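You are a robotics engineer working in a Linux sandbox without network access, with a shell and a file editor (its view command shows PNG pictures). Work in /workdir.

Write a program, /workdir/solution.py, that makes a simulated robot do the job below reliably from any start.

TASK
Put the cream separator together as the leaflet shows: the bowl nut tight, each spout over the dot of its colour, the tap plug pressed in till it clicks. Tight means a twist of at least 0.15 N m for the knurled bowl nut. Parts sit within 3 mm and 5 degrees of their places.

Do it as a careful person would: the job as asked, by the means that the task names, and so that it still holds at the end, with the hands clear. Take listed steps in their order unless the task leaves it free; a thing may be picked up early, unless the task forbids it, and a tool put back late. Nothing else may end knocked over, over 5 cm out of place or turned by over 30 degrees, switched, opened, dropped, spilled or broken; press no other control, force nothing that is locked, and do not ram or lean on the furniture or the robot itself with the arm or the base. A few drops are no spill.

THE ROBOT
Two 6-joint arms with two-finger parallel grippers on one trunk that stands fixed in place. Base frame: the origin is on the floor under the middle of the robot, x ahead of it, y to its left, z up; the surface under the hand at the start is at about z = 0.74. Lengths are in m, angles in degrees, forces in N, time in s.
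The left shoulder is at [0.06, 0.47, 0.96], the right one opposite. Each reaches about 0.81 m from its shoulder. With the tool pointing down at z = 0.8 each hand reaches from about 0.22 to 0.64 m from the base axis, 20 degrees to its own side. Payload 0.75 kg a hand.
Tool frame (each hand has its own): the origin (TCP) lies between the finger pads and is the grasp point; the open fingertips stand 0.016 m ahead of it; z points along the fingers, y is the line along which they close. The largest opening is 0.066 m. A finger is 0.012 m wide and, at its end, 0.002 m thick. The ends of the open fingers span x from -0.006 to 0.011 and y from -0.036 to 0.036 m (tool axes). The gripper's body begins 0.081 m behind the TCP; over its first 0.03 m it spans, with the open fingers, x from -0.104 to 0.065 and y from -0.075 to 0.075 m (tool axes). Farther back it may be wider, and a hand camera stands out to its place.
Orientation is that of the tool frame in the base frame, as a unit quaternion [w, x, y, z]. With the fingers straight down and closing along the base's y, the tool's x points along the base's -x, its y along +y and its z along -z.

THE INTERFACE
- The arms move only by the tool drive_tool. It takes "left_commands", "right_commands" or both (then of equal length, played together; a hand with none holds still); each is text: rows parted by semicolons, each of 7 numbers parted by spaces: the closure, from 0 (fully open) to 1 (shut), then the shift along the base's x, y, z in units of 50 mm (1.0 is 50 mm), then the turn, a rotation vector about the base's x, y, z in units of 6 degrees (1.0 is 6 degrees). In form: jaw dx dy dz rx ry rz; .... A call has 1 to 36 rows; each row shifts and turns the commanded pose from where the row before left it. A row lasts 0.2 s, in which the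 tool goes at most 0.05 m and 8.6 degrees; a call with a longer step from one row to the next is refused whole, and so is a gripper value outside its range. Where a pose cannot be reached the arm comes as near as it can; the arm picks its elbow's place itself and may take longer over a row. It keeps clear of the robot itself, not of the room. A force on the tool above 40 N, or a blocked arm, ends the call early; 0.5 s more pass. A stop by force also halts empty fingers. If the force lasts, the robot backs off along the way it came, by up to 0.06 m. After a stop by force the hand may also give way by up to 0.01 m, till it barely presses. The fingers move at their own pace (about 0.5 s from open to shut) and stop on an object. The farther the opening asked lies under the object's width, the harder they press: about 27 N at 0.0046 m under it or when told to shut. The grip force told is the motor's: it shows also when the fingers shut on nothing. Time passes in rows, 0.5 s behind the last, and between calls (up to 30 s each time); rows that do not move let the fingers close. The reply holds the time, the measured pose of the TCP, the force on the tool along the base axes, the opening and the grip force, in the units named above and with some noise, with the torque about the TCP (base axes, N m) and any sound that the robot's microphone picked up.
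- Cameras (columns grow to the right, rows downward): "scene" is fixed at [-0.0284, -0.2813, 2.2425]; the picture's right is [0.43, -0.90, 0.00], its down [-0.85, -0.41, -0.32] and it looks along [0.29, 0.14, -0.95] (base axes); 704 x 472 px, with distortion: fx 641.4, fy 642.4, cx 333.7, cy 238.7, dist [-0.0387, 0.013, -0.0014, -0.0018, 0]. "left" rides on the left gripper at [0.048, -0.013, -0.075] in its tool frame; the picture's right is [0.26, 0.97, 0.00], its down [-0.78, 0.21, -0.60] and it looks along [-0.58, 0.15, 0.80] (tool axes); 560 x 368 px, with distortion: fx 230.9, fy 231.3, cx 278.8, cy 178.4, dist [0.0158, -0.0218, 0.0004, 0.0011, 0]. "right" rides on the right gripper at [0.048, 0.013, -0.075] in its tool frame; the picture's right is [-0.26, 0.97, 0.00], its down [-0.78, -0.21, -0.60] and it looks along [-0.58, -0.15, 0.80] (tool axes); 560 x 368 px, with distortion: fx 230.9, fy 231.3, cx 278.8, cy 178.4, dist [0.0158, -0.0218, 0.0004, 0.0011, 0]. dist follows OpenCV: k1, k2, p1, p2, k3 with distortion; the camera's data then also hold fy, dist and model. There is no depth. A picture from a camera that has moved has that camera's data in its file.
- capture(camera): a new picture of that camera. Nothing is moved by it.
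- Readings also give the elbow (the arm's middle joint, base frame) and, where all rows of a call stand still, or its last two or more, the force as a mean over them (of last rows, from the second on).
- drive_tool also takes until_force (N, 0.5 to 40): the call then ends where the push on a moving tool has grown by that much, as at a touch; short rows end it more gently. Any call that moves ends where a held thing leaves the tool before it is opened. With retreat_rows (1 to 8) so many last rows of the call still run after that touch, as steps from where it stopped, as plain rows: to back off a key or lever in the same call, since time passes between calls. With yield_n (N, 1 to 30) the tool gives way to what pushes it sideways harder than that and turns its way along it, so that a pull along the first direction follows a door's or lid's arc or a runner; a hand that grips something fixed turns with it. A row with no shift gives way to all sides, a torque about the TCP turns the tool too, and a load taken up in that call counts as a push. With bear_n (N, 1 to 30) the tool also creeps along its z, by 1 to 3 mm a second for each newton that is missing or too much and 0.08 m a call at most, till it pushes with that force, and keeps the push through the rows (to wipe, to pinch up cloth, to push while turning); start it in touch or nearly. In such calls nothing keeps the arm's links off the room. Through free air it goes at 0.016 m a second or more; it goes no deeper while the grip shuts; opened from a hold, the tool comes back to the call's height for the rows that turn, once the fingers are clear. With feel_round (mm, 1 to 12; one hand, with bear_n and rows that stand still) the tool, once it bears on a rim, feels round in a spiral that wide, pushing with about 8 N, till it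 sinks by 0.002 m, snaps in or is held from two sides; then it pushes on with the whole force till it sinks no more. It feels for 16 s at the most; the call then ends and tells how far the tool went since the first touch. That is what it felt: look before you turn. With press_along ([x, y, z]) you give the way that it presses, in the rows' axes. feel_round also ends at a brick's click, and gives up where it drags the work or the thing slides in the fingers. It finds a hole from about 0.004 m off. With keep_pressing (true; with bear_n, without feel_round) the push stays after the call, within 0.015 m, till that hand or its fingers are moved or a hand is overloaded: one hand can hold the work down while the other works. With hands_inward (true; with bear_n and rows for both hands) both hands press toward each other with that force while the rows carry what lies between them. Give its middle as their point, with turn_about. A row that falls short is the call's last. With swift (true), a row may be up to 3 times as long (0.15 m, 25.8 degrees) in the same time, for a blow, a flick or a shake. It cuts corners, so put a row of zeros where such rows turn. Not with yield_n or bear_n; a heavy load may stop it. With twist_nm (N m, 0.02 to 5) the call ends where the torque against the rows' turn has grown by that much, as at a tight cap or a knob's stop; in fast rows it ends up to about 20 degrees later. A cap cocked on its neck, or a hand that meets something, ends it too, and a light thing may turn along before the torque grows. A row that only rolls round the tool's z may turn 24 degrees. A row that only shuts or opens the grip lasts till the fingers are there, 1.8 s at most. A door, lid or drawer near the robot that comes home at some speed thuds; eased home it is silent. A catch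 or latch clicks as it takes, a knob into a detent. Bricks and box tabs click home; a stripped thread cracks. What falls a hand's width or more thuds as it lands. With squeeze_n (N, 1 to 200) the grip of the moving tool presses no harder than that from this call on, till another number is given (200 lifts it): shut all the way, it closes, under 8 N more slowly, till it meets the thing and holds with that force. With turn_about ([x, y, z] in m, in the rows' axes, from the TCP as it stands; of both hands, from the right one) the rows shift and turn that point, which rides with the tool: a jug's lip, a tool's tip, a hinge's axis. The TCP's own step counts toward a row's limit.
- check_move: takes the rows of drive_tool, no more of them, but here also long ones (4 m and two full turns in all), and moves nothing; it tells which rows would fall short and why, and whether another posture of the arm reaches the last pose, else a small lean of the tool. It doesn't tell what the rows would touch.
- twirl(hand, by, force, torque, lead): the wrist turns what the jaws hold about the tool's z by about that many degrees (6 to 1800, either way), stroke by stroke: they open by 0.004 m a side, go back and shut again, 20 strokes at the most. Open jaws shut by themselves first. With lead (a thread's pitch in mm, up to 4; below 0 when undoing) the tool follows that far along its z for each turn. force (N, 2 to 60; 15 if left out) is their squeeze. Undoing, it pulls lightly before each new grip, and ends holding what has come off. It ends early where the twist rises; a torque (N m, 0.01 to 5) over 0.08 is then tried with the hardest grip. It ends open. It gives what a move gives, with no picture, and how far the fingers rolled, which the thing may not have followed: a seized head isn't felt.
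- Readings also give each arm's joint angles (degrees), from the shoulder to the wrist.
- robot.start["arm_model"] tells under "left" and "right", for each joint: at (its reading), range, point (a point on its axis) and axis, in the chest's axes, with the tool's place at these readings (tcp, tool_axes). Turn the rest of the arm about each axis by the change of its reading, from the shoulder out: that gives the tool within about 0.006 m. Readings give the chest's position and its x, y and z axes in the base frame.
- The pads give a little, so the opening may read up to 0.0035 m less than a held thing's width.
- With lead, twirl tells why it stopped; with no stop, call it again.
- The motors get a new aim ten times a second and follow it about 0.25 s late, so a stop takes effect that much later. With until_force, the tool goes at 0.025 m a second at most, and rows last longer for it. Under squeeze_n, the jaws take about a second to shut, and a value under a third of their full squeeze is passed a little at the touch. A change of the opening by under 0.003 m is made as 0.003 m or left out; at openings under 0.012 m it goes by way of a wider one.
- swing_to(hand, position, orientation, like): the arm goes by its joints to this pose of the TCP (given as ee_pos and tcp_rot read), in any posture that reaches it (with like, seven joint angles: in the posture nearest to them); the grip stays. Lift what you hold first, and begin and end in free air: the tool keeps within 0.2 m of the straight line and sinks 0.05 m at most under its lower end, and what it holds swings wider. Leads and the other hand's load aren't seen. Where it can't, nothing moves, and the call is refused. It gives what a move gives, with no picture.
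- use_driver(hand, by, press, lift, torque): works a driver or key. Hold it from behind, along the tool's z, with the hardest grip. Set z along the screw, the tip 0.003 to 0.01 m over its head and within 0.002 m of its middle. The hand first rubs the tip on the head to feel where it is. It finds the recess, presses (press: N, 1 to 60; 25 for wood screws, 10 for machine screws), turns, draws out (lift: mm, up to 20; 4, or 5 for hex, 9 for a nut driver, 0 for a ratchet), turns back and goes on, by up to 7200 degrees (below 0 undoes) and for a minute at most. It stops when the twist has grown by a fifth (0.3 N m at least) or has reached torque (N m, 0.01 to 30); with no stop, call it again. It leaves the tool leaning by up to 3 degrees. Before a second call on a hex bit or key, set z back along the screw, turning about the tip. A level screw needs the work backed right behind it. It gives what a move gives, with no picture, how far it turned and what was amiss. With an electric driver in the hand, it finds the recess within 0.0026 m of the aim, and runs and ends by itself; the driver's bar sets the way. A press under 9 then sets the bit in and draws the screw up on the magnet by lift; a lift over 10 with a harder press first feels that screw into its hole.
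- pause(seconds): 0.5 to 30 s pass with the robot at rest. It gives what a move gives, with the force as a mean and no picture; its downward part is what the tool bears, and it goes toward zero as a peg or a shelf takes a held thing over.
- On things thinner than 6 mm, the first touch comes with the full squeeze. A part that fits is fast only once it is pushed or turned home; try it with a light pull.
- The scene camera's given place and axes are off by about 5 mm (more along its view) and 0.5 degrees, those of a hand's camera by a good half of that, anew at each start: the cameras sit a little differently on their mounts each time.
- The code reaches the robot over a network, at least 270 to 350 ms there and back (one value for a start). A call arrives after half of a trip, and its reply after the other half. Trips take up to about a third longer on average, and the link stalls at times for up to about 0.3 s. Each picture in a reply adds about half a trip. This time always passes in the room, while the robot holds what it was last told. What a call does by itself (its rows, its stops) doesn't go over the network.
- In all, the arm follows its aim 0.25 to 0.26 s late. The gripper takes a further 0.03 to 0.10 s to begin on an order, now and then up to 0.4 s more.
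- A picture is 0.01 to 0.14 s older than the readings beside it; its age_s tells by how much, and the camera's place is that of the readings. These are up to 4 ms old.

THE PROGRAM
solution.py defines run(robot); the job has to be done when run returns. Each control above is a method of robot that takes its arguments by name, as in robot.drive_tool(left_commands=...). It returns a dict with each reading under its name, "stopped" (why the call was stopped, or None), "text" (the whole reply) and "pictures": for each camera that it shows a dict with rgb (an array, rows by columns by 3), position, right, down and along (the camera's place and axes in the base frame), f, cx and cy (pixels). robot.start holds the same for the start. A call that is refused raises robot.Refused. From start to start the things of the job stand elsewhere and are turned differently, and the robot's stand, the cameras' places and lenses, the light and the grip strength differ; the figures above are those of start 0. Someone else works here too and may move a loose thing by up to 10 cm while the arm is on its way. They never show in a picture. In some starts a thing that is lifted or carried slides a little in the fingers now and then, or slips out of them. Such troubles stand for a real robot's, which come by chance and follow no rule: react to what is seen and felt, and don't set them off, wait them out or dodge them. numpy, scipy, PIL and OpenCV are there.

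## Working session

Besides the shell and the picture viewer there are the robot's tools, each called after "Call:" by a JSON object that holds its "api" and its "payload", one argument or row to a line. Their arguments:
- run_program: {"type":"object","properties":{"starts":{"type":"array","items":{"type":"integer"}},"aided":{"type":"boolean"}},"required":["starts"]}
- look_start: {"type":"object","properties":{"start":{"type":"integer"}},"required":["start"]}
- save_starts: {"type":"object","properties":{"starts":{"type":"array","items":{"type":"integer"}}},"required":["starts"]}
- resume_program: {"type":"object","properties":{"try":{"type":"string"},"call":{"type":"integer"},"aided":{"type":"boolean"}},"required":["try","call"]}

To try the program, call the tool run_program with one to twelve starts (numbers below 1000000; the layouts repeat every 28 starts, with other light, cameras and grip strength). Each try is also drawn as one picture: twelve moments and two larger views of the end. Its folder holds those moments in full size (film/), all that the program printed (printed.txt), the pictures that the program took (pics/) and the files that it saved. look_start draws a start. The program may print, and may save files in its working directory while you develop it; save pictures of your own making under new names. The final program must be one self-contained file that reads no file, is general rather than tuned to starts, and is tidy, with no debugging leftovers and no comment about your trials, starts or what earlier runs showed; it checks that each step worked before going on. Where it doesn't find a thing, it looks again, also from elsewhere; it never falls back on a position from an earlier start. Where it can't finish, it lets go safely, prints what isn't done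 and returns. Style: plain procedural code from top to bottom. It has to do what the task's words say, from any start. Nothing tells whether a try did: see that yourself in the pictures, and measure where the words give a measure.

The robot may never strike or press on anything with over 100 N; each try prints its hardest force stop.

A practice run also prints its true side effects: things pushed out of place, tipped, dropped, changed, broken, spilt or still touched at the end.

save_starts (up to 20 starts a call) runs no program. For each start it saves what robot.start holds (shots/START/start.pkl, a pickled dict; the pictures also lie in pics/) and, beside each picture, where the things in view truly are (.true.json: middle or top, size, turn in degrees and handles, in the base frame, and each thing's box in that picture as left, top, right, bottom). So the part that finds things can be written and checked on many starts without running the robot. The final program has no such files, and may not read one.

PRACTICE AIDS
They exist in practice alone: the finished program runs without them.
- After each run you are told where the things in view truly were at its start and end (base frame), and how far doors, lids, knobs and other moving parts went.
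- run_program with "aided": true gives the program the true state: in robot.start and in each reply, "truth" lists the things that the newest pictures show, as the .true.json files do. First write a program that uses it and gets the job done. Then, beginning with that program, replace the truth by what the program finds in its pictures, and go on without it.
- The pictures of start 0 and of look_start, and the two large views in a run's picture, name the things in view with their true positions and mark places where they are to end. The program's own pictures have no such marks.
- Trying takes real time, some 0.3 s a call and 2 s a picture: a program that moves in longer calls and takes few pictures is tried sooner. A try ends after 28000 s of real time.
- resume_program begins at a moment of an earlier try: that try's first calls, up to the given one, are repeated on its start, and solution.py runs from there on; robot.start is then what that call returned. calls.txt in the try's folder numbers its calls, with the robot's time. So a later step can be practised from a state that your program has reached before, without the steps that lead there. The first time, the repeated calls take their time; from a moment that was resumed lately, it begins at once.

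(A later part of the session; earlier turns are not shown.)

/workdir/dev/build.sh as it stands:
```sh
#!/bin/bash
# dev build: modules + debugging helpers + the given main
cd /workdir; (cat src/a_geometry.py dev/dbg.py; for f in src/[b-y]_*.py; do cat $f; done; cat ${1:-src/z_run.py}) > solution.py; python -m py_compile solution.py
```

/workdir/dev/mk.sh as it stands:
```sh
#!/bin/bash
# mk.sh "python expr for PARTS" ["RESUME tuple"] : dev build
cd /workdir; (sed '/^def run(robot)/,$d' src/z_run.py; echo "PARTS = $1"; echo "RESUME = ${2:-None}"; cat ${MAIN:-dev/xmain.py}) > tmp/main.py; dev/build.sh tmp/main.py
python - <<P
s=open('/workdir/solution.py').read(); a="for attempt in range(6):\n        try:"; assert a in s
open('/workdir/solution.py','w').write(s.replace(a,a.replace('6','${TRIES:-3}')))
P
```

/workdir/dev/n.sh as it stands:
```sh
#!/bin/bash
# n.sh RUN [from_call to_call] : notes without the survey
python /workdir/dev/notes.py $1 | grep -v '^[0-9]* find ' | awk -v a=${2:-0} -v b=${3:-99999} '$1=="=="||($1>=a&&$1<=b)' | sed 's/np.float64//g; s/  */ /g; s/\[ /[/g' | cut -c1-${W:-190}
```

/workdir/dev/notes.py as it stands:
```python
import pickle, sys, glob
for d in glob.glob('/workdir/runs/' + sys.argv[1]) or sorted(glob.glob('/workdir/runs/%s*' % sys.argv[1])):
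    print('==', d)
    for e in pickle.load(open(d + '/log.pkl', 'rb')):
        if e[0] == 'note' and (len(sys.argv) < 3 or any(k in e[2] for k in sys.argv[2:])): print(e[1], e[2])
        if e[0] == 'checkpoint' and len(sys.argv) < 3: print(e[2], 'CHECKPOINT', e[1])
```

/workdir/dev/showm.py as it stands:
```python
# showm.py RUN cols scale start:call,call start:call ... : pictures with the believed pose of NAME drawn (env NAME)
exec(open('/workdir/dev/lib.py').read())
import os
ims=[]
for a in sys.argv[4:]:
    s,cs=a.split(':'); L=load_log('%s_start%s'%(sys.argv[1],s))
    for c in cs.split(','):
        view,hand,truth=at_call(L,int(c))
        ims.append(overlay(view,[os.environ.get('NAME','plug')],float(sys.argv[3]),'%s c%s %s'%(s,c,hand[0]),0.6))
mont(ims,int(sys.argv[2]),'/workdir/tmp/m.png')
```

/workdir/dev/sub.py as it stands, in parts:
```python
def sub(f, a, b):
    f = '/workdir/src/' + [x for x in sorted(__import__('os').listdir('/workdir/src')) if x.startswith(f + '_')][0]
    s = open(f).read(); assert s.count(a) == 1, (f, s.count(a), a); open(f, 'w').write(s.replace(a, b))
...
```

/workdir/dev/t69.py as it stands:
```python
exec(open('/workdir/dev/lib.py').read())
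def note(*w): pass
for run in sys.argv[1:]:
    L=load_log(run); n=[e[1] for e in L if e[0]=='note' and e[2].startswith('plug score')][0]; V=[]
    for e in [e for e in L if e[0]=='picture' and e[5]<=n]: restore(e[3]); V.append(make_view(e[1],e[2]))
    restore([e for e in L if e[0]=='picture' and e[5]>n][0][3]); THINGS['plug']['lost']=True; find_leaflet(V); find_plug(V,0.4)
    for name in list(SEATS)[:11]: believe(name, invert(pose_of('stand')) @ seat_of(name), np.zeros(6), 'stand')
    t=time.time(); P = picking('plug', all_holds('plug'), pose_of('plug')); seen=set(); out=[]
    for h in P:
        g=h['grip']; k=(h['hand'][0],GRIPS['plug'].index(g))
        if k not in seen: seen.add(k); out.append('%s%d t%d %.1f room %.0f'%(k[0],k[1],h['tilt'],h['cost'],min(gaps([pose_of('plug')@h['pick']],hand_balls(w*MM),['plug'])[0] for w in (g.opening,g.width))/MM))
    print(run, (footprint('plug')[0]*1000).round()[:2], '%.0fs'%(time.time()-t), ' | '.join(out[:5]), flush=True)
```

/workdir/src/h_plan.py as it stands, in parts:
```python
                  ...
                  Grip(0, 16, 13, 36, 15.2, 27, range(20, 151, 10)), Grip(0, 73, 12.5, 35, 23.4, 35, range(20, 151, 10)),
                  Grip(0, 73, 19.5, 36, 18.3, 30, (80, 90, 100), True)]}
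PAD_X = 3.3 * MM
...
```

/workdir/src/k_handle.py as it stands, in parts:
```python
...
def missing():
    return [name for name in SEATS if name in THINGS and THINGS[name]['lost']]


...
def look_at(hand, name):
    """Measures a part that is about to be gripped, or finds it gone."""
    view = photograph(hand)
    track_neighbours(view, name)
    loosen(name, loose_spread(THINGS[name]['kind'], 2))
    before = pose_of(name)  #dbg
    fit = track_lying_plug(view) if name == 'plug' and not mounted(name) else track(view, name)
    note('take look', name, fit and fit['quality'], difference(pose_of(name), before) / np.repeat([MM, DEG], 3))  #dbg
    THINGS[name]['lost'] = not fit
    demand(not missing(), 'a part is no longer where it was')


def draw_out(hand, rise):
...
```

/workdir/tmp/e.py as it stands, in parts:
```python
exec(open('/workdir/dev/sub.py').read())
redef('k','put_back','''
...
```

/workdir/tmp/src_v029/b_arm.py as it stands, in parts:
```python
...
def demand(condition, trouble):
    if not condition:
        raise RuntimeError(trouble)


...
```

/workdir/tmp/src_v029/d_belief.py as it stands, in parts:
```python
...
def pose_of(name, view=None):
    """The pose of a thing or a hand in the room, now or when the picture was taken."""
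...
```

```bash
cd /workdir; W=140 dev/n.sh 031_start33 169 204 | grep -v "plug ways" | head -24;  W=140 dev/n.sh 031_start45 153 165 | grep -v "plug ways"; ls runs/031_start33/pics | awk -F_ '$1>=170 && $1<=179' | grep png | tr '\n' ' '; NAME=plug python dev/showm.py 031 3 0.95 33:173,177,189 45:158,164 55:137 >/dev/null
```

```text
== /workdir/runs/031_start33
169 inspect l hood 0.83 [0.62, None, 0.7] [0.4 -0.1 0. 0. ]
169 DONE fit the hood [('bowl hood', [0.455, -0.15], [0.838, 0.904], -9.0, 0)]
169 CHECKPOINT 2 fit the hood
169 relay plug left -100 2 4.53 ((3.7319065472355266), 'r', 50) [570.9 60. 746.3]
171 take look plug 0.71 [-7.5 0.5 0.3 -0.2 0.7 -7.5]
173 take look plug 0.65 [0. 1. 0.2 0.1 -0.2 0. ]
175 soft close 0.00 5.80
176 closed [0.9 0.1 1.3] after [0.3 0.9 0.9] width 0.00 4.90
176 TROUBLE lay_out_plug () the grip missed it 
184 search plug right [380. -100. 1000.]
184 plug score 0.69 [507.5 -57.5 753.5] [0.3 1. -0. ]
184 found plug [496.9 -97.1 755.3]
184 relay plug right 100 2 3.82 ((0.9387168242825404), 'r', 50) [490.4 -495.4 746.3]
187 take look plug 0.58 [15.1 52.8 -10.8 -6.5 -25.3 -177. ]
189 take look plug 0.66 [-1.8 3.2 0.7 0.6 -0.1 1. ]
189 TROUBLE lay_out_plug () there is no room for the fingers 
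193 relay plug right -100 3 7.59 ((0.937635326636037), 'r', 50) [470.4 -484.6 746.3]
196 take look plug 0.80 [2.4 -3.5 0.1 -0.5 0.1 -0.4]
198 take look plug 0.83 [-0.7 0.2 0. 0.3 -0.1 0.3]
201 soft close 14.20 7.50
202 closed [-0.1 0.1 -0.1] after [0.4 1.4 -0.4] width 13.70 30.80
204 sight plug 0.76 moved [-0.9 -0.1 -1.7 -7.6 -8.2 -0.6] [0.71, None, None] w 13.70
204 put back plug 1 0.95
== /workdir/runs/031_start45
153 inspect r hood 0.81 [0.64, 0.7, None] [1. 0.8 0.3 0. ]
153 DONE fit the hood [('bowl hood', [0.456, -0.149], [0.838, 0.904], -97.0, 0)]
153 CHECKPOINT 2 fit the hood
153 relay plug right -100 2 3.09 ((0.9530393417580407), 'r', 50) [510.4 -495.4 746.3]
156 take look plug 0.76 [-2. -0.4 0.3 0.2 -0.6 5.3]
158 take look plug 0.71 [-0.1 0.1 0. -0. 0. -0.1]
162 soft close 0.00 3.40
163 closed [-0.7 -1.1 -0.6] after [1.3 3.3 2.8] width 0.00 3.40
163 TROUBLE lay_out_plug () the grip missed it 
170_right.png 174_right.png 176_right.png 
```

View /workdir/tmp/m.png

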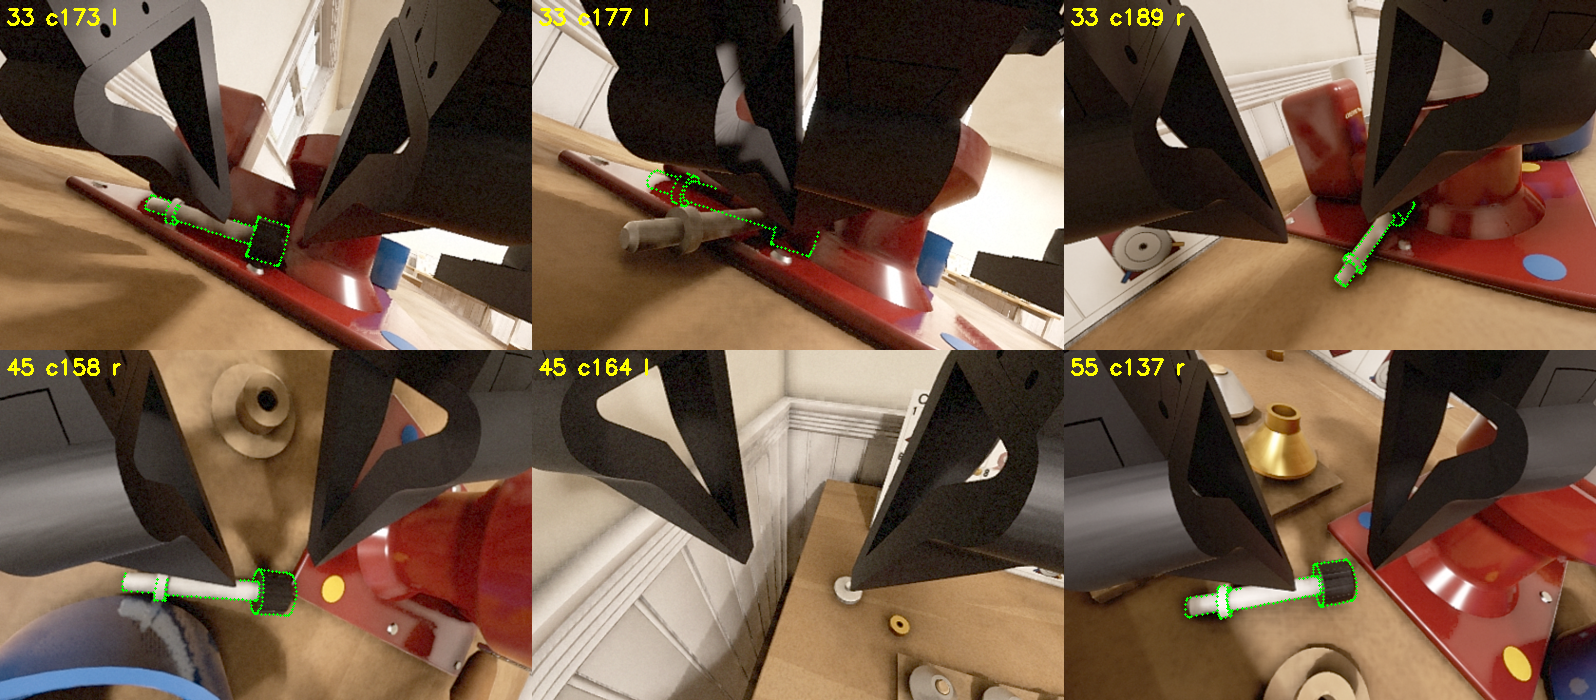

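```bash
cd /workdir; python - <<'P'
exec(open('/workdir/dev/sub.py').read())
sub('h', "30, (80, 90, 100), True)", "30, (76, 82, 88), True)")
sub('k', """    before = pose_of(name)  #dbg
    fit = track_lying_plug""", """    before = pose_of(name)
    fit = track_lying_plug""")
sub('k', """    demand(not missing(), 'a part is no longer where it was')
""", """    demand(not missing(), 'a part is no longer where it was')
    demand(pose_of(name)[:3, 2] @ before[:3, 2] > 0.8, 'it lies another way')
""")
P
OMP_NUM_THREADS=1 timeout 400 python dev/t69.py 030_start54 031_start33 031_start45; cat src/m_nut.py
```

```text
030_start54 [ 608. -118.] 3s r4 t-76 4.9 room 1
031_start33 [520. -98.] 5s l4 t82 5.4 room 3
031_start45 [ 335. -248.] 8s r4 t-82 3.7 room 4 | r3 t60 4.2 room -0 | r1 t130 6.7 room -1
# ---------------------------------------------------------------- the nut

PITCH = 1.5 * MM
HOOD_TOP = 164
TIGHT = 0.15
NECK_GRIP = Grip(0, 61.3, 12, 50, 30.5, 46, (-90, -85, -80, -75, -70, -65, 75, 85))
NUT_GRIP = Grip(0, 10.5, 11.5, 42, 28.4, 38, range(-50, 51, 10))


def nut_gap():
    """How far the nut still is over the hood."""
    return misfit('nut', HOOD_TOP)[1] * MM


def plan_strokes():
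    """Grips for one hand to hold the bowl still and for the other to turn the nut far at a go."""
    best = {'merit': -np.inf}
    bowl, nut = seat_of('hood'), seat_of('nut', HOOD_TOP)
    holds = [way @ grip_pose(NECK_GRIP, tilt) for tilt in NECK_GRIP.tilts for way in TURNS]
    for hand in SIDE:
        hold_costs = visit_costs(other_hand(hand), ['hood', 'nut'], [bowl @ hold for hold in holds], 0.01, NECK_GRIP.opening * MM)
        able = [index for index in hold_costs.argsort()[:40] if hold_costs[index] < np.inf]
        for tilt in NUT_GRIP.tilts if able else ():
            grips = [way @ grip_pose(NUT_GRIP, tilt) for way in TURNS[::-1]]
            poses = [nut @ grip for grip in grips]
            room = apart(poses, hand_balls(NUT_GRIP.release * MM), [bowl @ holds[index] for index in able], hand_balls(NECK_GRIP.width * MM))
            costs = np.where(room > -1 * MM, 2 * np.exp(-np.maximum(room, -1 * MM) / (3 * MM)), np.inf) + hold_costs[able]
            costs += visit_costs(hand, ['hood', 'nut'], poses, 0.01, NUT_GRIP.release * MM)[:, None]
            worst = costs
            for steps in range(1, 11):
                worst = np.maximum(worst, np.roll(costs, -steps, 0))
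                first, hold = np.unravel_index(worst.argmin(), worst.shape)
                merit = np.log(steps) - 0.3 * worst.min() - abs(tilt - 5) / 80
                if merit > best['merit']:
                    joints = np.array([readings_for(hand, poses[(first + step) % len(poses)]) for step in range(steps + 1)])
                    if np.abs(np.diff(joints, axis=0)).max() < 40 * DEG:
                        best = {'merit': merit, 'hand': hand, 'grip': grips[first], 'stroke': steps * 15 * DEG, 'hold': holds[able[hold]]}
                        best['tilt'] = tilt, NECK_GRIP.tilts[able[hold] // 24], round(float(worst.min()), 1), round(1e3 * float(np.roll(room[:, hold], -first)[:steps + 1].min()), 1)  #dbg
    demand('hand' in best, 'the hands cannot reach it together')
    return best


def pinch_neck(hand, hold):
    """Grips the hood by its neck, between its cone and the nut. The opening tells where the fingers have met it."""
    ARMS[hand]['jaw'] = 1 - NECK_GRIP.opening * MM / OPENING
    make_way(hand, [backed(seat_of('hood') @ hold, 0.06), seat_of('hood') @ hold])
    travel(hand, backed(seat_of('hood') @ hold, 0.06))
    view_machine(hand)
    glide(hand, backed(seat_of('hood') @ hold, 0.025), 0.008)
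    view_machine(hand)
    T = seat_of('hood') @ hold
    for _ in range(4):
        glide(hand, T, 0.008)
        settle(hand, T, pad_point(NECK_GRIP), 1.2 * MM, 0.8 * MM)
        set_jaw(hand, 0)
        wide = ARMS[hand]['width'] / MM - NECK_GRIP.width
        note('neck', wide, ARMS[hand]['squeeze'], (carry(tool_pose(hand), pad_point(NECK_GRIP)) - carry(T, pad_point(NECK_GRIP))) / MM)  #dbg
        if abs(wide) < 2.2:
            return
        set_jaw(hand, NECK_GRIP.opening * MM)
        T = shifted(T, np.sign(wide) * 1.5 * MM * UP)
    raise RuntimeError('the grip misses the neck of the hood')


def bear_down(hand):
    """The base under the hood is kept from spinning only while the hood is pressed on it."""
    reply = press(hand, ARMS[hand]['q'], carry(tool_pose(hand), pad_point(NECK_GRIP)), 9, np.zeros(3))
    demand(not reply['stopped'], reply['stopped'])
    arm = ARMS[hand]
    send(hand, [arm['aim'] - lead(hand, arm['q'], arm['way']) + lead(hand, arm['q'], np.zeros(6))])
    arm['way'] = np.zeros(6)


def nut_axis():
    return seat_of('nut', HOOD_TOP + nut_gap() / MM)


def turn_grip(hand, axis, grip, start, end):
    """Leads the hand round the nut and down its thread. Tells the twist that the wrist then feels."""
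    reply = orbit(hand, axis @ frame(PITCH * start / (2 * np.pi) * UP), grip, start, end, PITCH * (start - end) / (2 * np.pi), free=False)
    demand(not reply['stopped'], reply['stopped'])
    return -tool_pose(hand)[:3, 2] @ reply[hand + '_wrist_torque']


def stroke_nut(hand, grip, idle):
    """Grips the nut, turns it on and goes back. It is tight when, for some steps running, the twist beyond the idle one is well over TIGHT."""
    axis, angle, surplus = nut_axis(), 0, 0
    settle(hand, axis @ grip, pad_point(NUT_GRIP), 1.3 * MM, 1.2 * MM)
    set_jaw(hand, 0)
    demand(holds(hand, NUT_GRIP), 'the grip missed it')
    rises = []  #dbg
    for (end, idle_twist), further in itertools.product(idle if nut_gap() < 3.5 * MM else idle[-1:], (0, 6 * DEG, 12 * DEG)):
        if surplus < 0.2 and (surplus or not further):
            twist, angle = turn_grip(hand, axis, grip, angle, end - further) - idle_twist, end - further
            rises.append(twist)  #dbg
            surplus = surplus + min(twist - TIGHT, 0.15) if twist > TIGHT else 0
    note('stroke', angle / DEG, 'gap', nut_gap() / MM, 'torque', twist, 'w', ARMS[hand]['width'] / MM, 'hold', ARMS[other_hand(hand)]['width'] / MM, ARMS[other_hand(hand)]['squeeze'], None, STATE['heard'], np.round(rises, 2).tolist())  #dbg
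    set_jaw(hand, NUT_GRIP.release * MM)
    drop = np.clip(nut_gap(), 0, -PITCH * angle / (2 * np.pi))
    THINGS['nut']['T'] = shifted(THINGS['nut']['T'], -drop * UP)
    if surplus < 0.2:
        back = orbit(hand, axis, grip, angle, 0, drop)
        demand(not back['stopped'], back['stopped'])
    return surplus >= 0.2


def tighten():
    """One hand holds the bowl, which would spin, while the other runs the nut down till its twist rises."""
    plan = plan_strokes()
    hand, helper, grip = plan['hand'], other_hand(plan['hand']), plan['grip']
    note('strokes', hand, plan['tilt'], plan['stroke'] / DEG, plan['merit'])  #dbg
    pinch_neck(helper, plan['hold'])
    bear_down(helper)
    ARMS[hand]['jaw'] = 1 - NUT_GRIP.opening * MM / OPENING
    travel(hand, backed(nut_axis() @ grip, 0.04))
    view_machine(hand, 'nut')
    angles, above = np.linspace(0, -plan['stroke'], int(plan['stroke'] / (21 * DEG)) + 2), shifted(nut_axis(), 0.012 * UP)
    glide(hand, above @ grip, 0.008)
    idle = [(end, turn_grip(hand, above, grip, start, end)) for start, end in zip(angles, angles[1:])]
    note('idle', np.round([twist for _, twist in idle], 2).tolist())  #dbg
    orbit(hand, above, grip, angles[-1], 0)
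    glide(hand, nut_axis() @ grip, 0.008)
    turns = max(nut_gap(), 0) / PITCH + 2
    tight = any(stroke_nut(hand, grip, idle) for _ in range(int(turns * 2 * np.pi / plan['stroke'])))
    glide(hand, backed(tool_pose(hand), 0.045), 0.01)
    park(hand)
    relax(helper)
    set_jaw(helper, NECK_GRIP.release * MM)
    glide(helper, backed(tool_pose(helper), 0.06), 0.01)
    note('tight', tight, nut_gap() / MM, misfit('hood'))  #dbg
    demand(inspect('nut', (helper, hand), HOOD_TOP), 'it does not run down')
    demand(tight, 'its twist does not rise')
```

```bash
cd /workdir; cp -r src tmp/src_v032; cat dev/xmain.py; TRIES=8 dev/mk.sh "list(SEATS)"
OMP_NUM_THREADS=1 timeout 500 python dev/dry.py "4,26" 2>&1 | tail -n 6 | cut -c1-250
```

```text
def run(robot):
    robot = Counted(robot)
    try:
        if RESUME:
            load_checkpoint(robot, *RESUME)
        else:
            start_up(robot)
            survey()
            checkpoint('survey')
        for name in list(SEATS):
            if name not in PARTS: del SEATS[name]
        todo = list(steps())
        if RESUME and RESUME[1] != 'survey':
            todo = todo[int(RESUME[1].split()[0]) + 1:]
        first = len(list(steps())) - len(todo)
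        for index, (aim, step, names) in enumerate(todo, first):
            persist(step, names, [n for _, _, ns in list(steps())[:index] for n in ns])
            note('DONE', aim, truth_of(*TRUTH.get(names[0], names)) if names else '')
            checkpoint('%d %s' % (index, aim))
            save_log()
    except Exception as e:
        import traceback; note('CRASH', traceback.format_exc()); print('CRASH', repr(e))
    try:
        free_hands(); park('right'); park('left')
    except Exception as e:
        import traceback; note('CRASH', traceback.format_exc()); print('CRASH', repr(e))
    save_log()
TRUTH = {'blue spout': ['skim'], 'yellow spout': ['spout'], 'chamber': ['chamber', 'spout'], 'tank': ['tank', 'spout'], 'plug': ['plug', 'tank'], 'top disc': ['brass']}
4 (468 calls 100s) tighten nut: r stroke_nut>orbit room 14 apart -2 | bring: relay plug l3 6.8>1.9
26 (454 calls 87s) tighten nut: r stroke_nut>orbit room 13 apart -3 | bring: relay plug r4 4.9>1.0
```

Call:
{"api": "run_program", "payload": {
  "starts": [60,82,61,69,63,73,81,80,68,64,66,56],
  "aided": true
}}

```text
start 60: the program ran to its end; ended at 1593 s after 689 calls; force stops 0; side effects: none; picture: runs/032_start60/film.png
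truly, at the start (base frame, m): bowl base middle [0.563, 0.347, 0.783], turned -167.0 degrees; sealing ring middle [0.291, 0.332, 0.76], turned -93.0 degrees; cone disc middle [0.286, 0.242, 0.772], turned -93.0 degrees; cone disc middle [0.282, 0.152, 0.772], turned -93.0 degrees; cone disc middle [0.277, 0.062, 0.772], turned -93.0 degrees; cone disc middle [0.381, 0.327, 0.772], turned -93.0 degrees; cone disc middle [0.376, 0.237, 0.772], turned -93.0 degrees; cone disc middle [0.372, 0.147, 0.772], turned -93.0 degrees; brass top disc middle [0.367, 0.058, 0.777], turned -93.0 degrees; bowl hood middle [0.532, 0.089, 0.773], turned -64.0 degrees; skim milk spout middle [0.331, -0.268, 0.769], turned -15.0 degrees; cream spout middle [0.315, -0.462, 0.761], turned -110.0 degrees; float chamber middle [0.511, -0.319, 0.763], turned -70.0 degrees; milk float middle [0.536, 0.248, 0.753], turned -83.0 degrees; milk tank middle [0.521, -0.553, 0.78], turned 145.0 degrees; knurled bowl nut middle [0.563, 0.173, 0.746], turned 99.0 degrees
truly, at the end (base frame, m): skim milk spout middle [0.387, -0.074, 0.858], turned 125.0 degrees; cream spout middle [0.387, -0.127, 0.9], turned -124.0 degrees; float chamber middle [0.404, -0.099, 0.936], turned 26.0 degrees; milk tank middle [0.404, -0.1, 0.991], turned -105.0 degrees; tap plug middle [0.404, -0.1, 1.004], turned 179.0 degrees; draining board middle [0.329, 0.194, 0.763], turned -93.0 degrees; separator crank middle [0.53, -0.162, 0.792], turned to 0.0 degrees (shut 0.0, open 360.0)
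truly, parts that move: separator crank turns from 0 (shut) to 360 (open) degrees: 0 at the start, 0 to 0 on the way, 0 at the end
fit_part hood a part is no longer where it was
fit_part nut it does not sit right

start 82: the program ran to its end; ended at 1472 s after 626 calls; force stops 0; side effects: none; picture: runs/032_start82/film.png
truly, at the start (base frame, m): bowl base middle [0.59, 0.101, 0.783], turned 91.0 degrees; sealing ring middle [0.309, 0.37, 0.76], turned -91.0 degrees; cone disc middle [0.307, 0.28, 0.772], turned -91.0 degrees; cone disc middle [0.306, 0.19, 0.772], turned -91.0 degrees; cone disc middle [0.305, 0.1, 0.772], turned -91.0 degrees; cone disc middle [0.399, 0.369, 0.772], turned -91.0 degrees; cone disc middle [0.397, 0.279, 0.772], turned -91.0 degrees; cone disc middle [0.396, 0.189, 0.772], turned -91.0 degrees; brass top disc middle [0.395, 0.099, 0.777], turned -91.0 degrees; bowl hood middle [0.606, 0.244, 0.773], turned -91.0 degrees; skim milk spout middle [0.376, -0.188, 0.769], turned 107.0 degrees; cream spout middle [0.385, -0.444, 0.761], turned -71.0 degrees; float chamber middle [0.549, -0.263, 0.763], turned -28.0 degrees; milk float middle [0.54, 0.363, 0.753], turned 128.0 degrees; milk tank middle [0.575, -0.463, 0.78], turned 5.0 degrees; knurled bowl nut middle [0.531, 0.228, 0.746], turned -141.0 degrees
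truly, at the end (base frame, m): skim milk spout middle [0.436, -0.024, 0.858], turned 126.0 degrees; cream spout middle [0.437, -0.076, 0.9], turned -125.0 degrees; float chamber middle [0.455, -0.05, 0.936], turned 52.0 degrees; milk tank middle [0.455, -0.05, 0.991], turned -13.0 degrees; tap plug middle [0.455, -0.05, 1.004], turned -94.0 degrees; draining board middle [0.352, 0.236, 0.763], turned -91.0 degrees
truly, parts that move: separator crank turns from 0 (shut) to 360 (open) degrees: 0 at the start, 0 to 0.7 on the way, 0.7 at the end

start 61: the program ran to its end; ended at 1674 s after 706 calls; force stops 0; side effects: none; picture: runs/032_start61/film.png
truly, at the start (base frame, m): bowl base middle [0.517, 0.238, 0.783], turned 151.0 degrees; sealing ring middle [0.302, 0.293, 0.76], turned -86.0 degrees; cone disc middle [0.308, 0.204, 0.772], turned -86.0 degrees; cone disc middle [0.313, 0.114, 0.772], turned -86.0 degrees; cone disc middle [0.319, 0.024, 0.772], turned -86.0 degrees; cone disc middle [0.392, 0.299, 0.772], turned -86.0 degrees; cone disc middle [0.397, 0.209, 0.772], turned -86.0 degrees; cone disc middle [0.403, 0.119, 0.772], turned -86.0 degrees; brass top disc middle [0.408, 0.03, 0.777], turned -86.0 degrees; bowl hood middle [0.547, 0.05, 0.773], turned 37.0 degrees; skim milk spout middle [0.438, -0.289, 0.769], turned -3.0 degrees; cream spout middle [0.361, -0.505, 0.761], turned -73.0 degrees; float chamber middle [0.619, -0.368, 0.763], turned -74.0 degrees; milk float middle [0.613, 0.154, 0.753], turned 99.0 degrees; milk tank middle [0.564, -0.621, 0.78], turned -55.0 degrees; knurled bowl nut middle [0.529, 0.354, 0.746], turned 111.0 degrees
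truly, at the end (base frame, m): skim milk spout middle [0.437, -0.124, 0.858], turned 125.0 degrees; cream spout middle [0.437, -0.177, 0.9], turned -125.0 degrees; float chamber middle [0.455, -0.151, 0.936], turned -33.0 degrees; milk tank middle [0.456, -0.152, 0.991], turned 15.0 degrees; tap plug middle [0.456, -0.152, 1.004], turned -130.0 degrees; separator crank middle [0.58, -0.212, 0.792], turned to 0.0 degrees (shut 0.0, open 360.0); draining board middle [0.355, 0.161, 0.763], turned -87.0 degrees
truly, parts that move: separator crank turns from 0 (shut) to 360 (open) degrees: 0 at the start, 0 to 0 on the way, 0 at the end

start 69: the program ran to its end; ended at 1460 s after 612 calls; force stops 0; side effects: none; picture: runs/032_start69/film.png
truly, at the start (base frame, m): bowl base middle [0.508, 0.099, 0.783], turned -139.0 degrees; sealing ring middle [0.268, 0.349, 0.76], turned -85.0 degrees; cone disc middle [0.276, 0.26, 0.772], turned -85.0 degrees; cone disc middle [0.284, 0.17, 0.772], turned -85.0 degrees; cone disc middle [0.291, 0.08, 0.772], turned -85.0 degrees; cone disc middle [0.358, 0.357, 0.772], turned -85.0 degrees; cone disc middle [0.366, 0.267, 0.772], turned -85.0 degrees; cone disc middle [0.373, 0.178, 0.772], turned -85.0 degrees; brass top disc middle [0.381, 0.088, 0.777], turned -85.0 degrees; bowl hood middle [0.556, 0.228, 0.773], turned 53.0 degrees; skim milk spout middle [0.372, -0.215, 0.769], turned 178.0 degrees; cream spout middle [0.345, -0.432, 0.761], turned 154.0 degrees; float chamber middle [0.641, -0.198, 0.763], turned -164.0 degrees; milk float middle [0.553, 0.329, 0.753], turned 125.0 degrees; milk tank middle [0.546, -0.407, 0.78], turned 5.0 degrees; knurled bowl nut middle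 [0.482, 0.37, 0.746], turned -52.0 degrees
truly, at the end (base frame, m): skim milk spout middle [0.386, -0.025, 0.858], turned 126.0 degrees; cream spout middle [0.386, -0.077, 0.9], turned -125.0 degrees; float chamber middle [0.405, -0.051, 0.936], turned -140.0 degrees; milk tank middle [0.404, -0.051, 0.991], turned -13.0 degrees; tap plug middle [0.404, -0.051, 1.004], turned -178.0 degrees; draining board middle [0.327, 0.217, 0.763], turned -85.0 degrees; separator crank middle [0.53, -0.112, 0.792], turned to 0.0 degrees (shut 0.0, open 360.0)
truly, parts that move: separator crank turns from 0 (shut) to 360 (open) degrees: 0 at the start, 0 to 0 on the way, 0 at the end

start 63: the program ran to its end; ended at 1527 s after 645 calls; force stops 0; side effects: none; picture: runs/032_start63/film.png
truly, at the start (base frame, m): bowl base middle [0.483, 0.094, 0.783], turned 170.0 degrees; sealing ring middle [0.253, 0.41, 0.76], turned -93.0 degrees; cone disc middle [0.249, 0.32, 0.772], turned -93.0 degrees; cone disc middle [0.244, 0.23, 0.772], turned -93.0 degrees; cone disc middle [0.239, 0.141, 0.772], turned -93.0 degrees; cone disc middle [0.343, 0.406, 0.772], turned -93.0 degrees; cone disc middle [0.338, 0.316, 0.772], turned -93.0 degrees; cone disc middle [0.334, 0.226, 0.772], turned -93.0 degrees; brass top disc middle [0.329, 0.136, 0.777], turned -93.0 degrees; bowl hood middle [0.511, 0.223, 0.773], turned -104.0 degrees; skim milk spout middle [0.281, -0.218, 0.769], turned -15.0 degrees; cream spout middle [0.274, -0.434, 0.761], turned 164.0 degrees; float chamber middle [0.483, -0.252, 0.763], turned -158.0 degrees; milk float middle [0.494, 0.319, 0.753], turned 73.0 degrees; milk tank middle [0.497, -0.469, 0.78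], turned -15.0 degrees; knurled bowl nut middle [0.428, 0.361, 0.746], turned -104.0 degrees
truly, at the end (base frame, m): skim milk spout middle [0.336, -0.024, 0.858], turned 126.0 degrees; cream spout middle [0.337, -0.077, 0.9], turned -124.0 degrees; float chamber middle [0.355, -0.049, 0.936], turned 165.0 degrees; milk tank middle [0.356, -0.048, 0.991], turned -16.0 degrees; tap plug middle [0.356, -0.048, 1.004], turned 164.0 degrees; draining board middle [0.292, 0.272, 0.763], turned -93.0 degrees; leaflet middle [0.666, 0.29, 0.873], turned -90.0 degrees; dairy jug middle [0.724, -0.55, 0.825], turned -65.0 degrees; separator crank middle [0.48, -0.112, 0.792], turned to 0.0 degrees (shut 0.0, open 360.0)
truly, parts that move: separator crank turns from 0 (shut) to 360 (open) degrees: 0 at the start, 0 to 0 on the way, 0 at the end

start 73: the program ran to its end; ended at 2072 s after 866 calls; force stops 0; side effects: none; picture: runs/032_start73/film.png
truly, at the start (base frame, m): bowl base middle [0.571, -0.02, 0.783], turned 93.0 degrees; sealing ring middle [0.315, 0.281, 0.76], turned -92.0 degrees; cone disc middle [0.311, 0.191, 0.772], turned -92.0 degrees; cone disc middle [0.308, 0.101, 0.772], turned -92.0 degrees; cone disc middle [0.304, 0.011, 0.772], turned -92.0 degrees; cone disc middle [0.405, 0.277, 0.772], turned -92.0 degrees; cone disc middle [0.401, 0.187, 0.772], turned -92.0 degrees; cone disc middle [0.398, 0.097, 0.772], turned -92.0 degrees; brass top disc middle [0.394, 0.007, 0.777], turned -92.0 degrees; bowl hood middle [0.567, 0.102, 0.773], turned -38.0 degrees; skim milk spout middle [0.353, -0.319, 0.769], turned -14.0 degrees; cream spout middle [0.364, -0.498, 0.761], turned -112.0 degrees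; float chamber middle [0.546, -0.342, 0.763], turned 0.0 degrees; milk float middle [0.53, 0.397, 0.753], turned 74.0 degrees; milk tank middle [0.566, -0.593, 0.78], turned 168.0 degrees; knurled bowl nut middle [0.488, 0.311, 0.746], turned 50.0 degrees
truly, at the end (base frame, m): skim milk spout middle [0.436, -0.124, 0.858], turned 125.0 degrees; cream spout middle [0.429, -0.17, 0.9], turned -140.0 degrees; float chamber middle [0.453, -0.15, 0.936], turned -47.0 degrees; milk float middle [0.454, -0.15, 0.937], turned -101.0 degrees; milk tank middle [0.299, -0.245, 0.783], turned 146.0 degrees; tap plug middle [0.497, -0.459, 0.75], turned -132.0 degrees; separator crank middle [0.586, -0.212, 0.792], turned to -8.5 degrees (shut 0.0, open 360.0); draining board middle [0.355, 0.144, 0.763], turned -92.0 degrees; tap stand middle [0.309, -0.15, 0.75], turned -90.0 degrees
truly, parts that move: separator crank turns from 0 (shut) to 360 (open) degrees: 0 at the start, -8.5 to 0 on the way, -8.5 at the end
fit_part hood stopped in row 7 (left hand): the held thing left the tool; the commanded pose is now the measured one
lay_out_plug there is no room for the fingers
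lay_out_plug the grip missed it
fit_part blue spout a part is no longer where it was
fit_part tank stopped in row 17 (right hand): the held thing left the tool; the commanded pose is now the measured one
fit_part tank the tank is nowhere to be seen
fit_part tank the tank is nowhere to be seen
fit_part tank the tank is nowhere to be seen
fit_part tank the tank is nowhere to be seen
fit_part tank the tank is nowhere to be seen
fit_part tank the tank is nowhere to be seen
fit_part tank the tank is nowhere to be seen
CRASH RuntimeError('the tank is nowhere to be seen')

start 81: the program ran to its end; ended at 1553 s after 643 calls; force stops 0; side effects: sep frame crank was changed; picture: runs/032_start81/film.png
truly, at the start (base frame, m): bowl base middle [0.493, 0.042, 0.783], turned -89.0 degrees; sealing ring middle [0.259, 0.331, 0.76], turned -81.0 degrees; cone disc middle [0.274, 0.243, 0.772], turned -81.0 degrees; cone disc middle [0.289, 0.154, 0.772], turned -81.0 degrees; cone disc middle [0.303, 0.065, 0.772], turned -81.0 degrees; cone disc middle [0.348, 0.346, 0.772], turned -81.0 degrees; cone disc middle [0.363, 0.257, 0.772], turned -81.0 degrees; cone disc middle [0.378, 0.168, 0.772], turned -81.0 degrees; brass top disc middle [0.392, 0.08, 0.777], turned -81.0 degrees; bowl hood middle [0.497, 0.152, 0.773], turned 177.0 degrees; skim milk spout middle [0.281, -0.268, 0.769], turned -15.0 degrees; cream spout middle [0.278, -0.461, 0.761], turned -72.0 degrees; float chamber middle [0.611, -0.213, 0.763], turned -82.0 degrees; milk float middle [0.504, 0.358, 0.753], turned 57.0 degrees; milk tank middle [0.472, -0.48, 0.78], turned -170.0 degrees; knurled bowl nut middle [0.484, 0.248, 0.746], turned -82.0 degrees
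truly, at the end (base frame, m): skim milk spout middle [0.336, -0.074, 0.858], turned 125.0 degrees; cream spout middle [0.335, -0.126, 0.9], turned -125.0 degrees; float chamber middle [0.352, -0.1, 0.936], turned -57.0 degrees; milk tank middle [0.353, -0.1, 0.991], turned -175.0 degrees; tap plug middle [0.353, -0.1, 1.004], turned -140.0 degrees; draining board middle [0.327, 0.205, 0.763], turned -81.0 degrees; separator crank middle [0.489, -0.162, 0.792], turned to -11.5 degrees (shut 0.0, open 360.0); leaflet middle [0.671, 0.237, 0.873], turned -87.0 degrees; dairy jug middle [0.724, -0.599, 0.825], turned -65.0 degrees
truly, parts that move: separator crank turns from 0 (shut) to 360 (open) degrees: -11.5 at the start, -11.5 to -11.5 on the way, -11.5 at the end

start 80: the program ran to its end; ended at 1607 s after 651 calls; force stops 0; side effects: none; picture: runs/032_start80/film.png
truly, at the start (base frame, m): bowl base middle [0.507, -0.008, 0.783], turned -121.0 degrees; sealing ring middle [0.26, 0.273, 0.76], turned -91.0 degrees; cone disc middle [0.259, 0.183, 0.772], turned -91.0 degrees; cone disc middle [0.257, 0.093, 0.772], turned -91.0 degrees; cone disc middle [0.255, 0.003, 0.772], turned -91.0 degrees; cone disc middle [0.35, 0.271, 0.772], turned -91.0 degrees; cone disc middle [0.348, 0.181, 0.772], turned -91.0 degrees; cone disc middle [0.347, 0.091, 0.772], turned -91.0 degrees; brass top disc middle [0.345, 0.001, 0.777], turned -91.0 degrees; bowl hood middle [0.443, 0.099, 0.773], turned -92.0 degrees; skim milk spout middle [0.281, -0.318, 0.769], turned -15.0 degrees; cream spout middle [0.286, -0.534, 0.761], turned -107.0 degrees; float chamber middle [0.58, -0.284, 0.763], turned -65.0 degrees; milk float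 middle [0.531, 0.194, 0.753], turned -82.0 degrees; milk tank middle [0.499, -0.57, 0.78], turned -36.0 degrees; knurled bowl nut middle [0.457, 0.227, 0.746], turned -112.0 degrees
truly, at the end (base frame, m): skim milk spout middle [0.336, -0.125, 0.858], turned 126.0 degrees; cream spout middle [0.338, -0.178, 0.9], turned -123.0 degrees; float chamber middle [0.355, -0.151, 0.936], turned -25.0 degrees; milk tank middle [0.355, -0.151, 0.991], turned -40.0 degrees; tap plug middle [0.355, -0.151, 1.004], turned -164.0 degrees; separator crank middle [0.48, -0.212, 0.792], turned to 0.0 degrees (shut 0.0, open 360.0); draining board middle [0.303, 0.137, 0.763], turned -91.0 degrees; tap stand middle [0.21, -0.15, 0.75], turned -90.0 degrees
truly, parts that move: separator crank turns from 0 (shut) to 360 (open) degrees: 0 at the start, 0 to 0 on the way, 0 at the end

start 68: the program ran to its end; ended at 137 s after 50 calls; force stops 0; side effects: none; picture: runs/032_start68/film.png
truly, at the start (base frame, m): bowl base middle [0.5, 0.05, 0.783], turned -90.0 degrees; sealing ring middle [0.245, 0.319, 0.76], turned -87.0 degrees; cone disc middle [0.25, 0.229, 0.772], turned -87.0 degrees; cone disc middle [0.255, 0.139, 0.772], turned -87.0 degrees; cone disc middle [0.26, 0.049, 0.772], turned -87.0 degrees; cone disc middle [0.335, 0.324, 0.772], turned -87.0 degrees; cone disc middle [0.34, 0.234, 0.772], turned -87.0 degrees; cone disc middle [0.345, 0.144, 0.772], turned -87.0 degrees; brass top disc middle [0.35, 0.054, 0.777], turned -87.0 degrees; bowl hood middle [0.466, 0.166, 0.773], turned 131.0 degrees; skim milk spout middle [0.331, -0.268, 0.769], turned -15.0 degrees; cream spout middle [0.27, -0.456, 0.761],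 turned -110.0 degrees; float chamber middle [0.652, -0.225, 0.763], turned 112.0 degrees; milk float middle [0.575, 0.227, 0.753], turned -77.0 degrees; milk tank middle [0.493, -0.492, 0.78], turned 159.0 degrees; knurled bowl nut middle [0.477, 0.271, 0.746], turned -98.0 degrees
truly, at the end (base frame, m): bowl base middle [0.5, 0.05, 0.783], turned -90.0 degrees; sealing ring middle [0.245, 0.319, 0.76], turned -87.0 degrees; cone disc middle [0.25, 0.229, 0.772], turned -87.0 degrees; cone disc middle [0.255, 0.139, 0.772], turned -87.0 degrees; cone disc middle [0.26, 0.049, 0.772], turned -87.0 degrees; cone disc middle [0.335, 0.324, 0.772], turned -87.0 degrees; cone disc middle [0.34, 0.234, 0.772], turned -87.0 degrees; cone disc middle [0.345, 0.144, 0.772], turned -87.0 degrees; brass top disc middle [0.35, 0.054, 0.777], turned -87.0 degrees; bowl hood middle [0.466, 0.166, 0.773], turned 131.0 degrees; skim milk spout middle [0.331, -0.268, 0.769], turned -15.0 degrees; cream spout middle [0.27, -0.456, 0.761], turned -110.0 degrees; float chamber middle [0.652, -0.225, 0.763], turned 112.0 degrees; milk float middle [0.575, 0.227, 0.753], turned -77.0 degrees; milk tank middle [0.493, -0.492, 0.78], turned 159.0 degrees; knurled bowl nut middle [0.477, 0.271, 0.746], turned -98.0 degrees
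CRASH RuntimeError('the blue spout is nowhere to be seen')

start 64: the program ran to its end; ended at 848 s after 403 calls; force stops 0; side effects: none; picture: runs/032_start64/film.png
truly, at the start (base frame, m): bowl base middle [0.576, -0.005, 0.783], turned -179.0 degrees; sealing ring middle [0.308, 0.291, 0.76], turned -80.0 degrees; cone disc middle [0.324, 0.203, 0.772], turned -80.0 degrees; cone disc middle [0.34, 0.114, 0.772], turned -80.0 degrees; cone disc middle [0.356, 0.025, 0.772], turned -80.0 degrees; cone disc middle [0.396, 0.307, 0.772], turned -80.0 degrees; cone disc middle [0.412, 0.219, 0.772], turned -80.0 degrees; cone disc middle [0.428, 0.13, 0.772], turned -80.0 degrees; brass top disc middle [0.445, 0.042, 0.777], turned -80.0 degrees; bowl hood middle [0.583, 0.142, 0.773], turned -86.0 degrees; skim milk spout middle [0.381, -0.318, 0.769], turned -15.0 degrees; cream spout middle [0.336, -0.525, 0.761], turned -79.0 degrees; float chamber middle [0.615, -0.344, 0.763], turned -171.0 degrees; milk float middle [0.605, 0.305, 0.753], turned -16.0 degrees; milk tank middle [0.564, -0.611, 0.78], turned 130.0 degrees; knurled bowl nut middle [0.614, 0.374, 0.746], turned -127.0 degrees
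truly, at the end (base frame, m): bowl base middle [0.455, -0.15, 0.871], turned -126.0 degrees; sealing ring middle [0.466, -0.153, 0.838], turned -3.0 degrees; cone disc middle [0.324, 0.203, 0.772], turned -80.0 degrees; cone disc middle [0.34, 0.114, 0.772], turned -80.0 degrees; cone disc middle [0.356, 0.025, 0.772], turned -80.0 degrees; cone disc middle [0.455, -0.149, 0.854], turned 117.0 degrees; cone disc middle [0.455, -0.15, 0.858], turned -112.0 degrees; cone disc middle [0.428, 0.13, 0.772], turned -80.0 degrees; brass top disc middle [0.445, 0.042, 0.777], turned -80.0 degrees; bowl hood middle [0.583, 0.142, 0.773], turned -86.0 degrees; skim milk spout middle [0.381, -0.318, 0.769], turned -15.0 degrees; cream spout middle [0.336, -0.525, 0.761], turned -79.0 degrees; float chamber middle [0.615, -0.344, 0.763], turned -171.0 degrees; milk float middle [0.605, 0.305, 0.753], turned -16.0 degrees; milk tank middle [0.564, -0.611, 0.78], turned 130.0 degrees; knurled bowl nut middle [0.614, 0.374, 0.746], turned -127.0 degrees
truly, parts that move: separator crank turns from 0 (shut) to 360 (open) degrees: 0 at the start, 0 to 0 on the way, 0 at the end
fit_part disc 1 it does not sit right
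fit_part disc 1 stopped in row 7 (right hand): the held thing left the tool; the commanded pose is now the measured one
fit_part disc 2 it does not sit right
fit_part disc 2 it does not sit right
fit_part disc 2 it does not sit right
fit_part disc 2 it does not sit right
fit_part disc 2 it does not sit right
fit_part disc 2 it does not sit right
fit_part disc 2 it does not sit right
fit_part disc 2 it does not sit right
CRASH RuntimeError('it does not sit right')

start 66: the program ran to its end; ended at 1491 s after 630 calls; force stops 0; side effects: none; picture: runs/032_start66/film.png
truly, at the start (base frame, m): bowl base middle [0.539, 0.073, 0.783], turned -109.0 degrees; sealing ring middle [0.278, 0.357, 0.76], turned -94.0 degrees; cone disc middle [0.272, 0.267, 0.772], turned -94.0 degrees; cone disc middle [0.267, 0.177, 0.772], turned -94.0 degrees; cone disc middle [0.261, 0.087, 0.772], turned -94.0 degrees; cone disc middle [0.368, 0.351, 0.772], turned -94.0 degrees; cone disc middle [0.362, 0.262, 0.772], turned -94.0 degrees; cone disc middle [0.357, 0.172, 0.772], turned -94.0 degrees; brass top disc middle [0.351, 0.082, 0.777], turned -94.0 degrees; bowl hood middle [0.482, 0.22, 0.773], turned -103.0 degrees; skim milk spout middle [0.339, -0.26, 0.769], turned 9.0 degrees; cream spout middle [0.314, -0.451, 0.761], turned -127.0 degrees; float chamber middle [0.566, -0.296, 0.763], turned -33.0 degrees; milk float middle [0.505, 0.343, 0.753], turned -166.0 degrees; milk tank middle [0.537, -0.529, 0.78], turned -21.0 degrees; knurled bowl nut middle [0.562, 0.169, 0.746], turned -26.0 degrees
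truly, at the end (base frame, m): skim milk spout middle [0.386, -0.074, 0.858], turned 125.0 degrees; cream spout middle [0.386, -0.126, 0.9], turned -125.0 degrees; float chamber middle [0.405, -0.1, 0.936], turned -12.0 degrees; milk tank middle [0.404, -0.1, 0.991], turned -28.0 degrees; tap plug middle [0.404, -0.1, 1.004], turned -29.0 degrees; draining board middle [0.314, 0.22, 0.763], turned -93.0 degrees; separator crank middle [0.53, -0.162, 0.792], turned to 0.0 degrees (shut 0.0, open 360.0)
truly, parts that move: separator crank turns from 0 (shut) to 360 (open) degrees: 0 at the start, 0 to 0 on the way, 0 at the end

start 56: the program ran to its end; ended at 1571 s after 633 calls; force stops 0; side effects: none; picture: runs/032_start56/film.png
truly, at the start (base frame, m): bowl base middle [0.517, 0.075, 0.783], turned -105.0 degrees; sealing ring middle [0.278, 0.307, 0.76], turned -91.0 degrees; cone disc middle [0.276, 0.217, 0.772], turned -91.0 degrees; cone disc middle [0.273, 0.127, 0.772], turned -91.0 degrees; cone disc middle [0.271, 0.037, 0.772], turned -91.0 degrees; cone disc middle [0.368, 0.305, 0.772], turned -91.0 degrees; cone disc middle [0.366, 0.215, 0.772], turned -91.0 degrees; cone disc middle [0.363, 0.125, 0.772], turned -91.0 degrees; brass top disc middle [0.361, 0.035, 0.777], turned -91.0 degrees; bowl hood middle [0.523, 0.25, 0.773], turned -43.0 degrees; skim milk spout middle [0.311, -0.238, 0.769], turned 91.0 degrees; cream spout middle [0.275, -0.442, 0.761], turned -58.0 degrees; float chamber middle [0.469, -0.316, 0.763], turned -115.0 degrees; milk float middle [0.295, 0.411, 0.753], turned 21.0 degrees; milk tank middle [0.479, -0.492, 0.78], turned -174.0 degrees; knurled bowl nut middle [0.579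, 0.353, 0.746], turned 136.0 degrees
truly, at the end (base frame, m): skim milk spout middle [0.387, -0.074, 0.858], turned 125.0 degrees; cream spout middle [0.387, -0.126, 0.9], turned -125.0 degrees; float chamber middle [0.404, -0.1, 0.936], turned -22.0 degrees; milk tank middle [0.404, -0.1, 0.991], turned 167.0 degrees; tap plug middle [0.404, -0.1, 1.004], turned -159.0 degrees; draining board middle [0.32, 0.171, 0.763], turned -91.0 degrees; separator crank middle [0.53, -0.162, 0.792], turned to 0.0 degrees (shut 0.0, open 360.0)
truly, parts that move: separator crank turns from 0 (shut) to 360 (open) degrees: 0 at the start, 0 to 0 on the way, 0 at the end
fit_part hood a part is no longer where it was
```

```bash
cd /workdir; ls runs/031_start53 runs/032_start81; grep -ril crank runs/*_start{25,53,81}/*.txt runs/*_start{25,53,81}/*.json 2>/dev/null | head; W=170 dev/n.sh 032_start68 | head -30; python dev/notes.py 032_start68 | grep " find " | head -40 | cut -c1-100 | awk '{printf "%s; ", $0}'
```

```text
runs/031_start53:
calls.txt
film
film.png
log.pkl
pics
printed.txt
solution.py

runs/032_start81:
calls.txt
film
film.png
log.pkl
pics
printed.txt
solution.py
== /workdir/runs/032_start68
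26 leaflet 0.62 [220.8 282.1 0. ]
28 search blue spout left [380. 100. 1000.]
30 search blue spout left [490. 100. 1000.]
32 search blue spout right [270. 50. 1000.]
34 search blue spout right [270. 50. 1000.]
36 search blue spout right [580. -250. 1000.]
38 search blue spout left [270. 100. 1000.]
40 search blue spout right [490. -250. 1000.]
42 search blue spout left [380. 100. 1000.]
44 search blue spout right [270. -100. 1000.]
46 search blue spout left [380. 100. 1000.]
46 CRASH Traceback (most recent call last):
26 find blue spout 0.60 False [430.   0. 740.]; 26 find yellow spout 0.60 False [430.   0. 740.]; 26 find ring 0.60 True [255.1 325.7 757.9]; 26 find top disc 0.60 True [369.1  59.8 758.5]; 26 find tank 0.60 False [430.   0. 740.]; 26 find chamber 0.60 False [430.   0. 740.]; 26 find disc 1 0.60 True [262.  236.  758.5]; 26 find disc 2 0.60 True [361.  149.8 758.5]; 26 find disc 3 0.60 True [354.3 240.7 758.5]; 26 find disc 4 0.60 True [346.9 332.7 758.7]; 26 find disc 5 0.60 False [430.   0. 740.]; 26 find disc 6 0.60 False [430.   0. 740.]; 26 find hood 0.60 True [480.9 175.  740.1]; 26 find base 0.60 True [518.3  57.5 740. ]; 26 find float 0.60 True [588.5 238.7 740.1]; 26 find nut 0.60 True [490.8 280.3 740. ]; 26 find holder 0.60 False [430.   0. 740.]; 26 find blue spout 0.50 False [430.   0. 740.]; 26 find yellow spout 0.50 False [430.   0. 740.]; 26 find tank 0.50 False [430.   0. 740.]; 26 find chamber 0.50 False [430.   0. 740.]; 26 find disc 5 0.50 True [269.7 142.  758.4]; 26 find disc 6 0.50 True [276.1  50.4 758.5]; 26 find holder 0.50 True [261.7 -99.2 740.1]; 
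```

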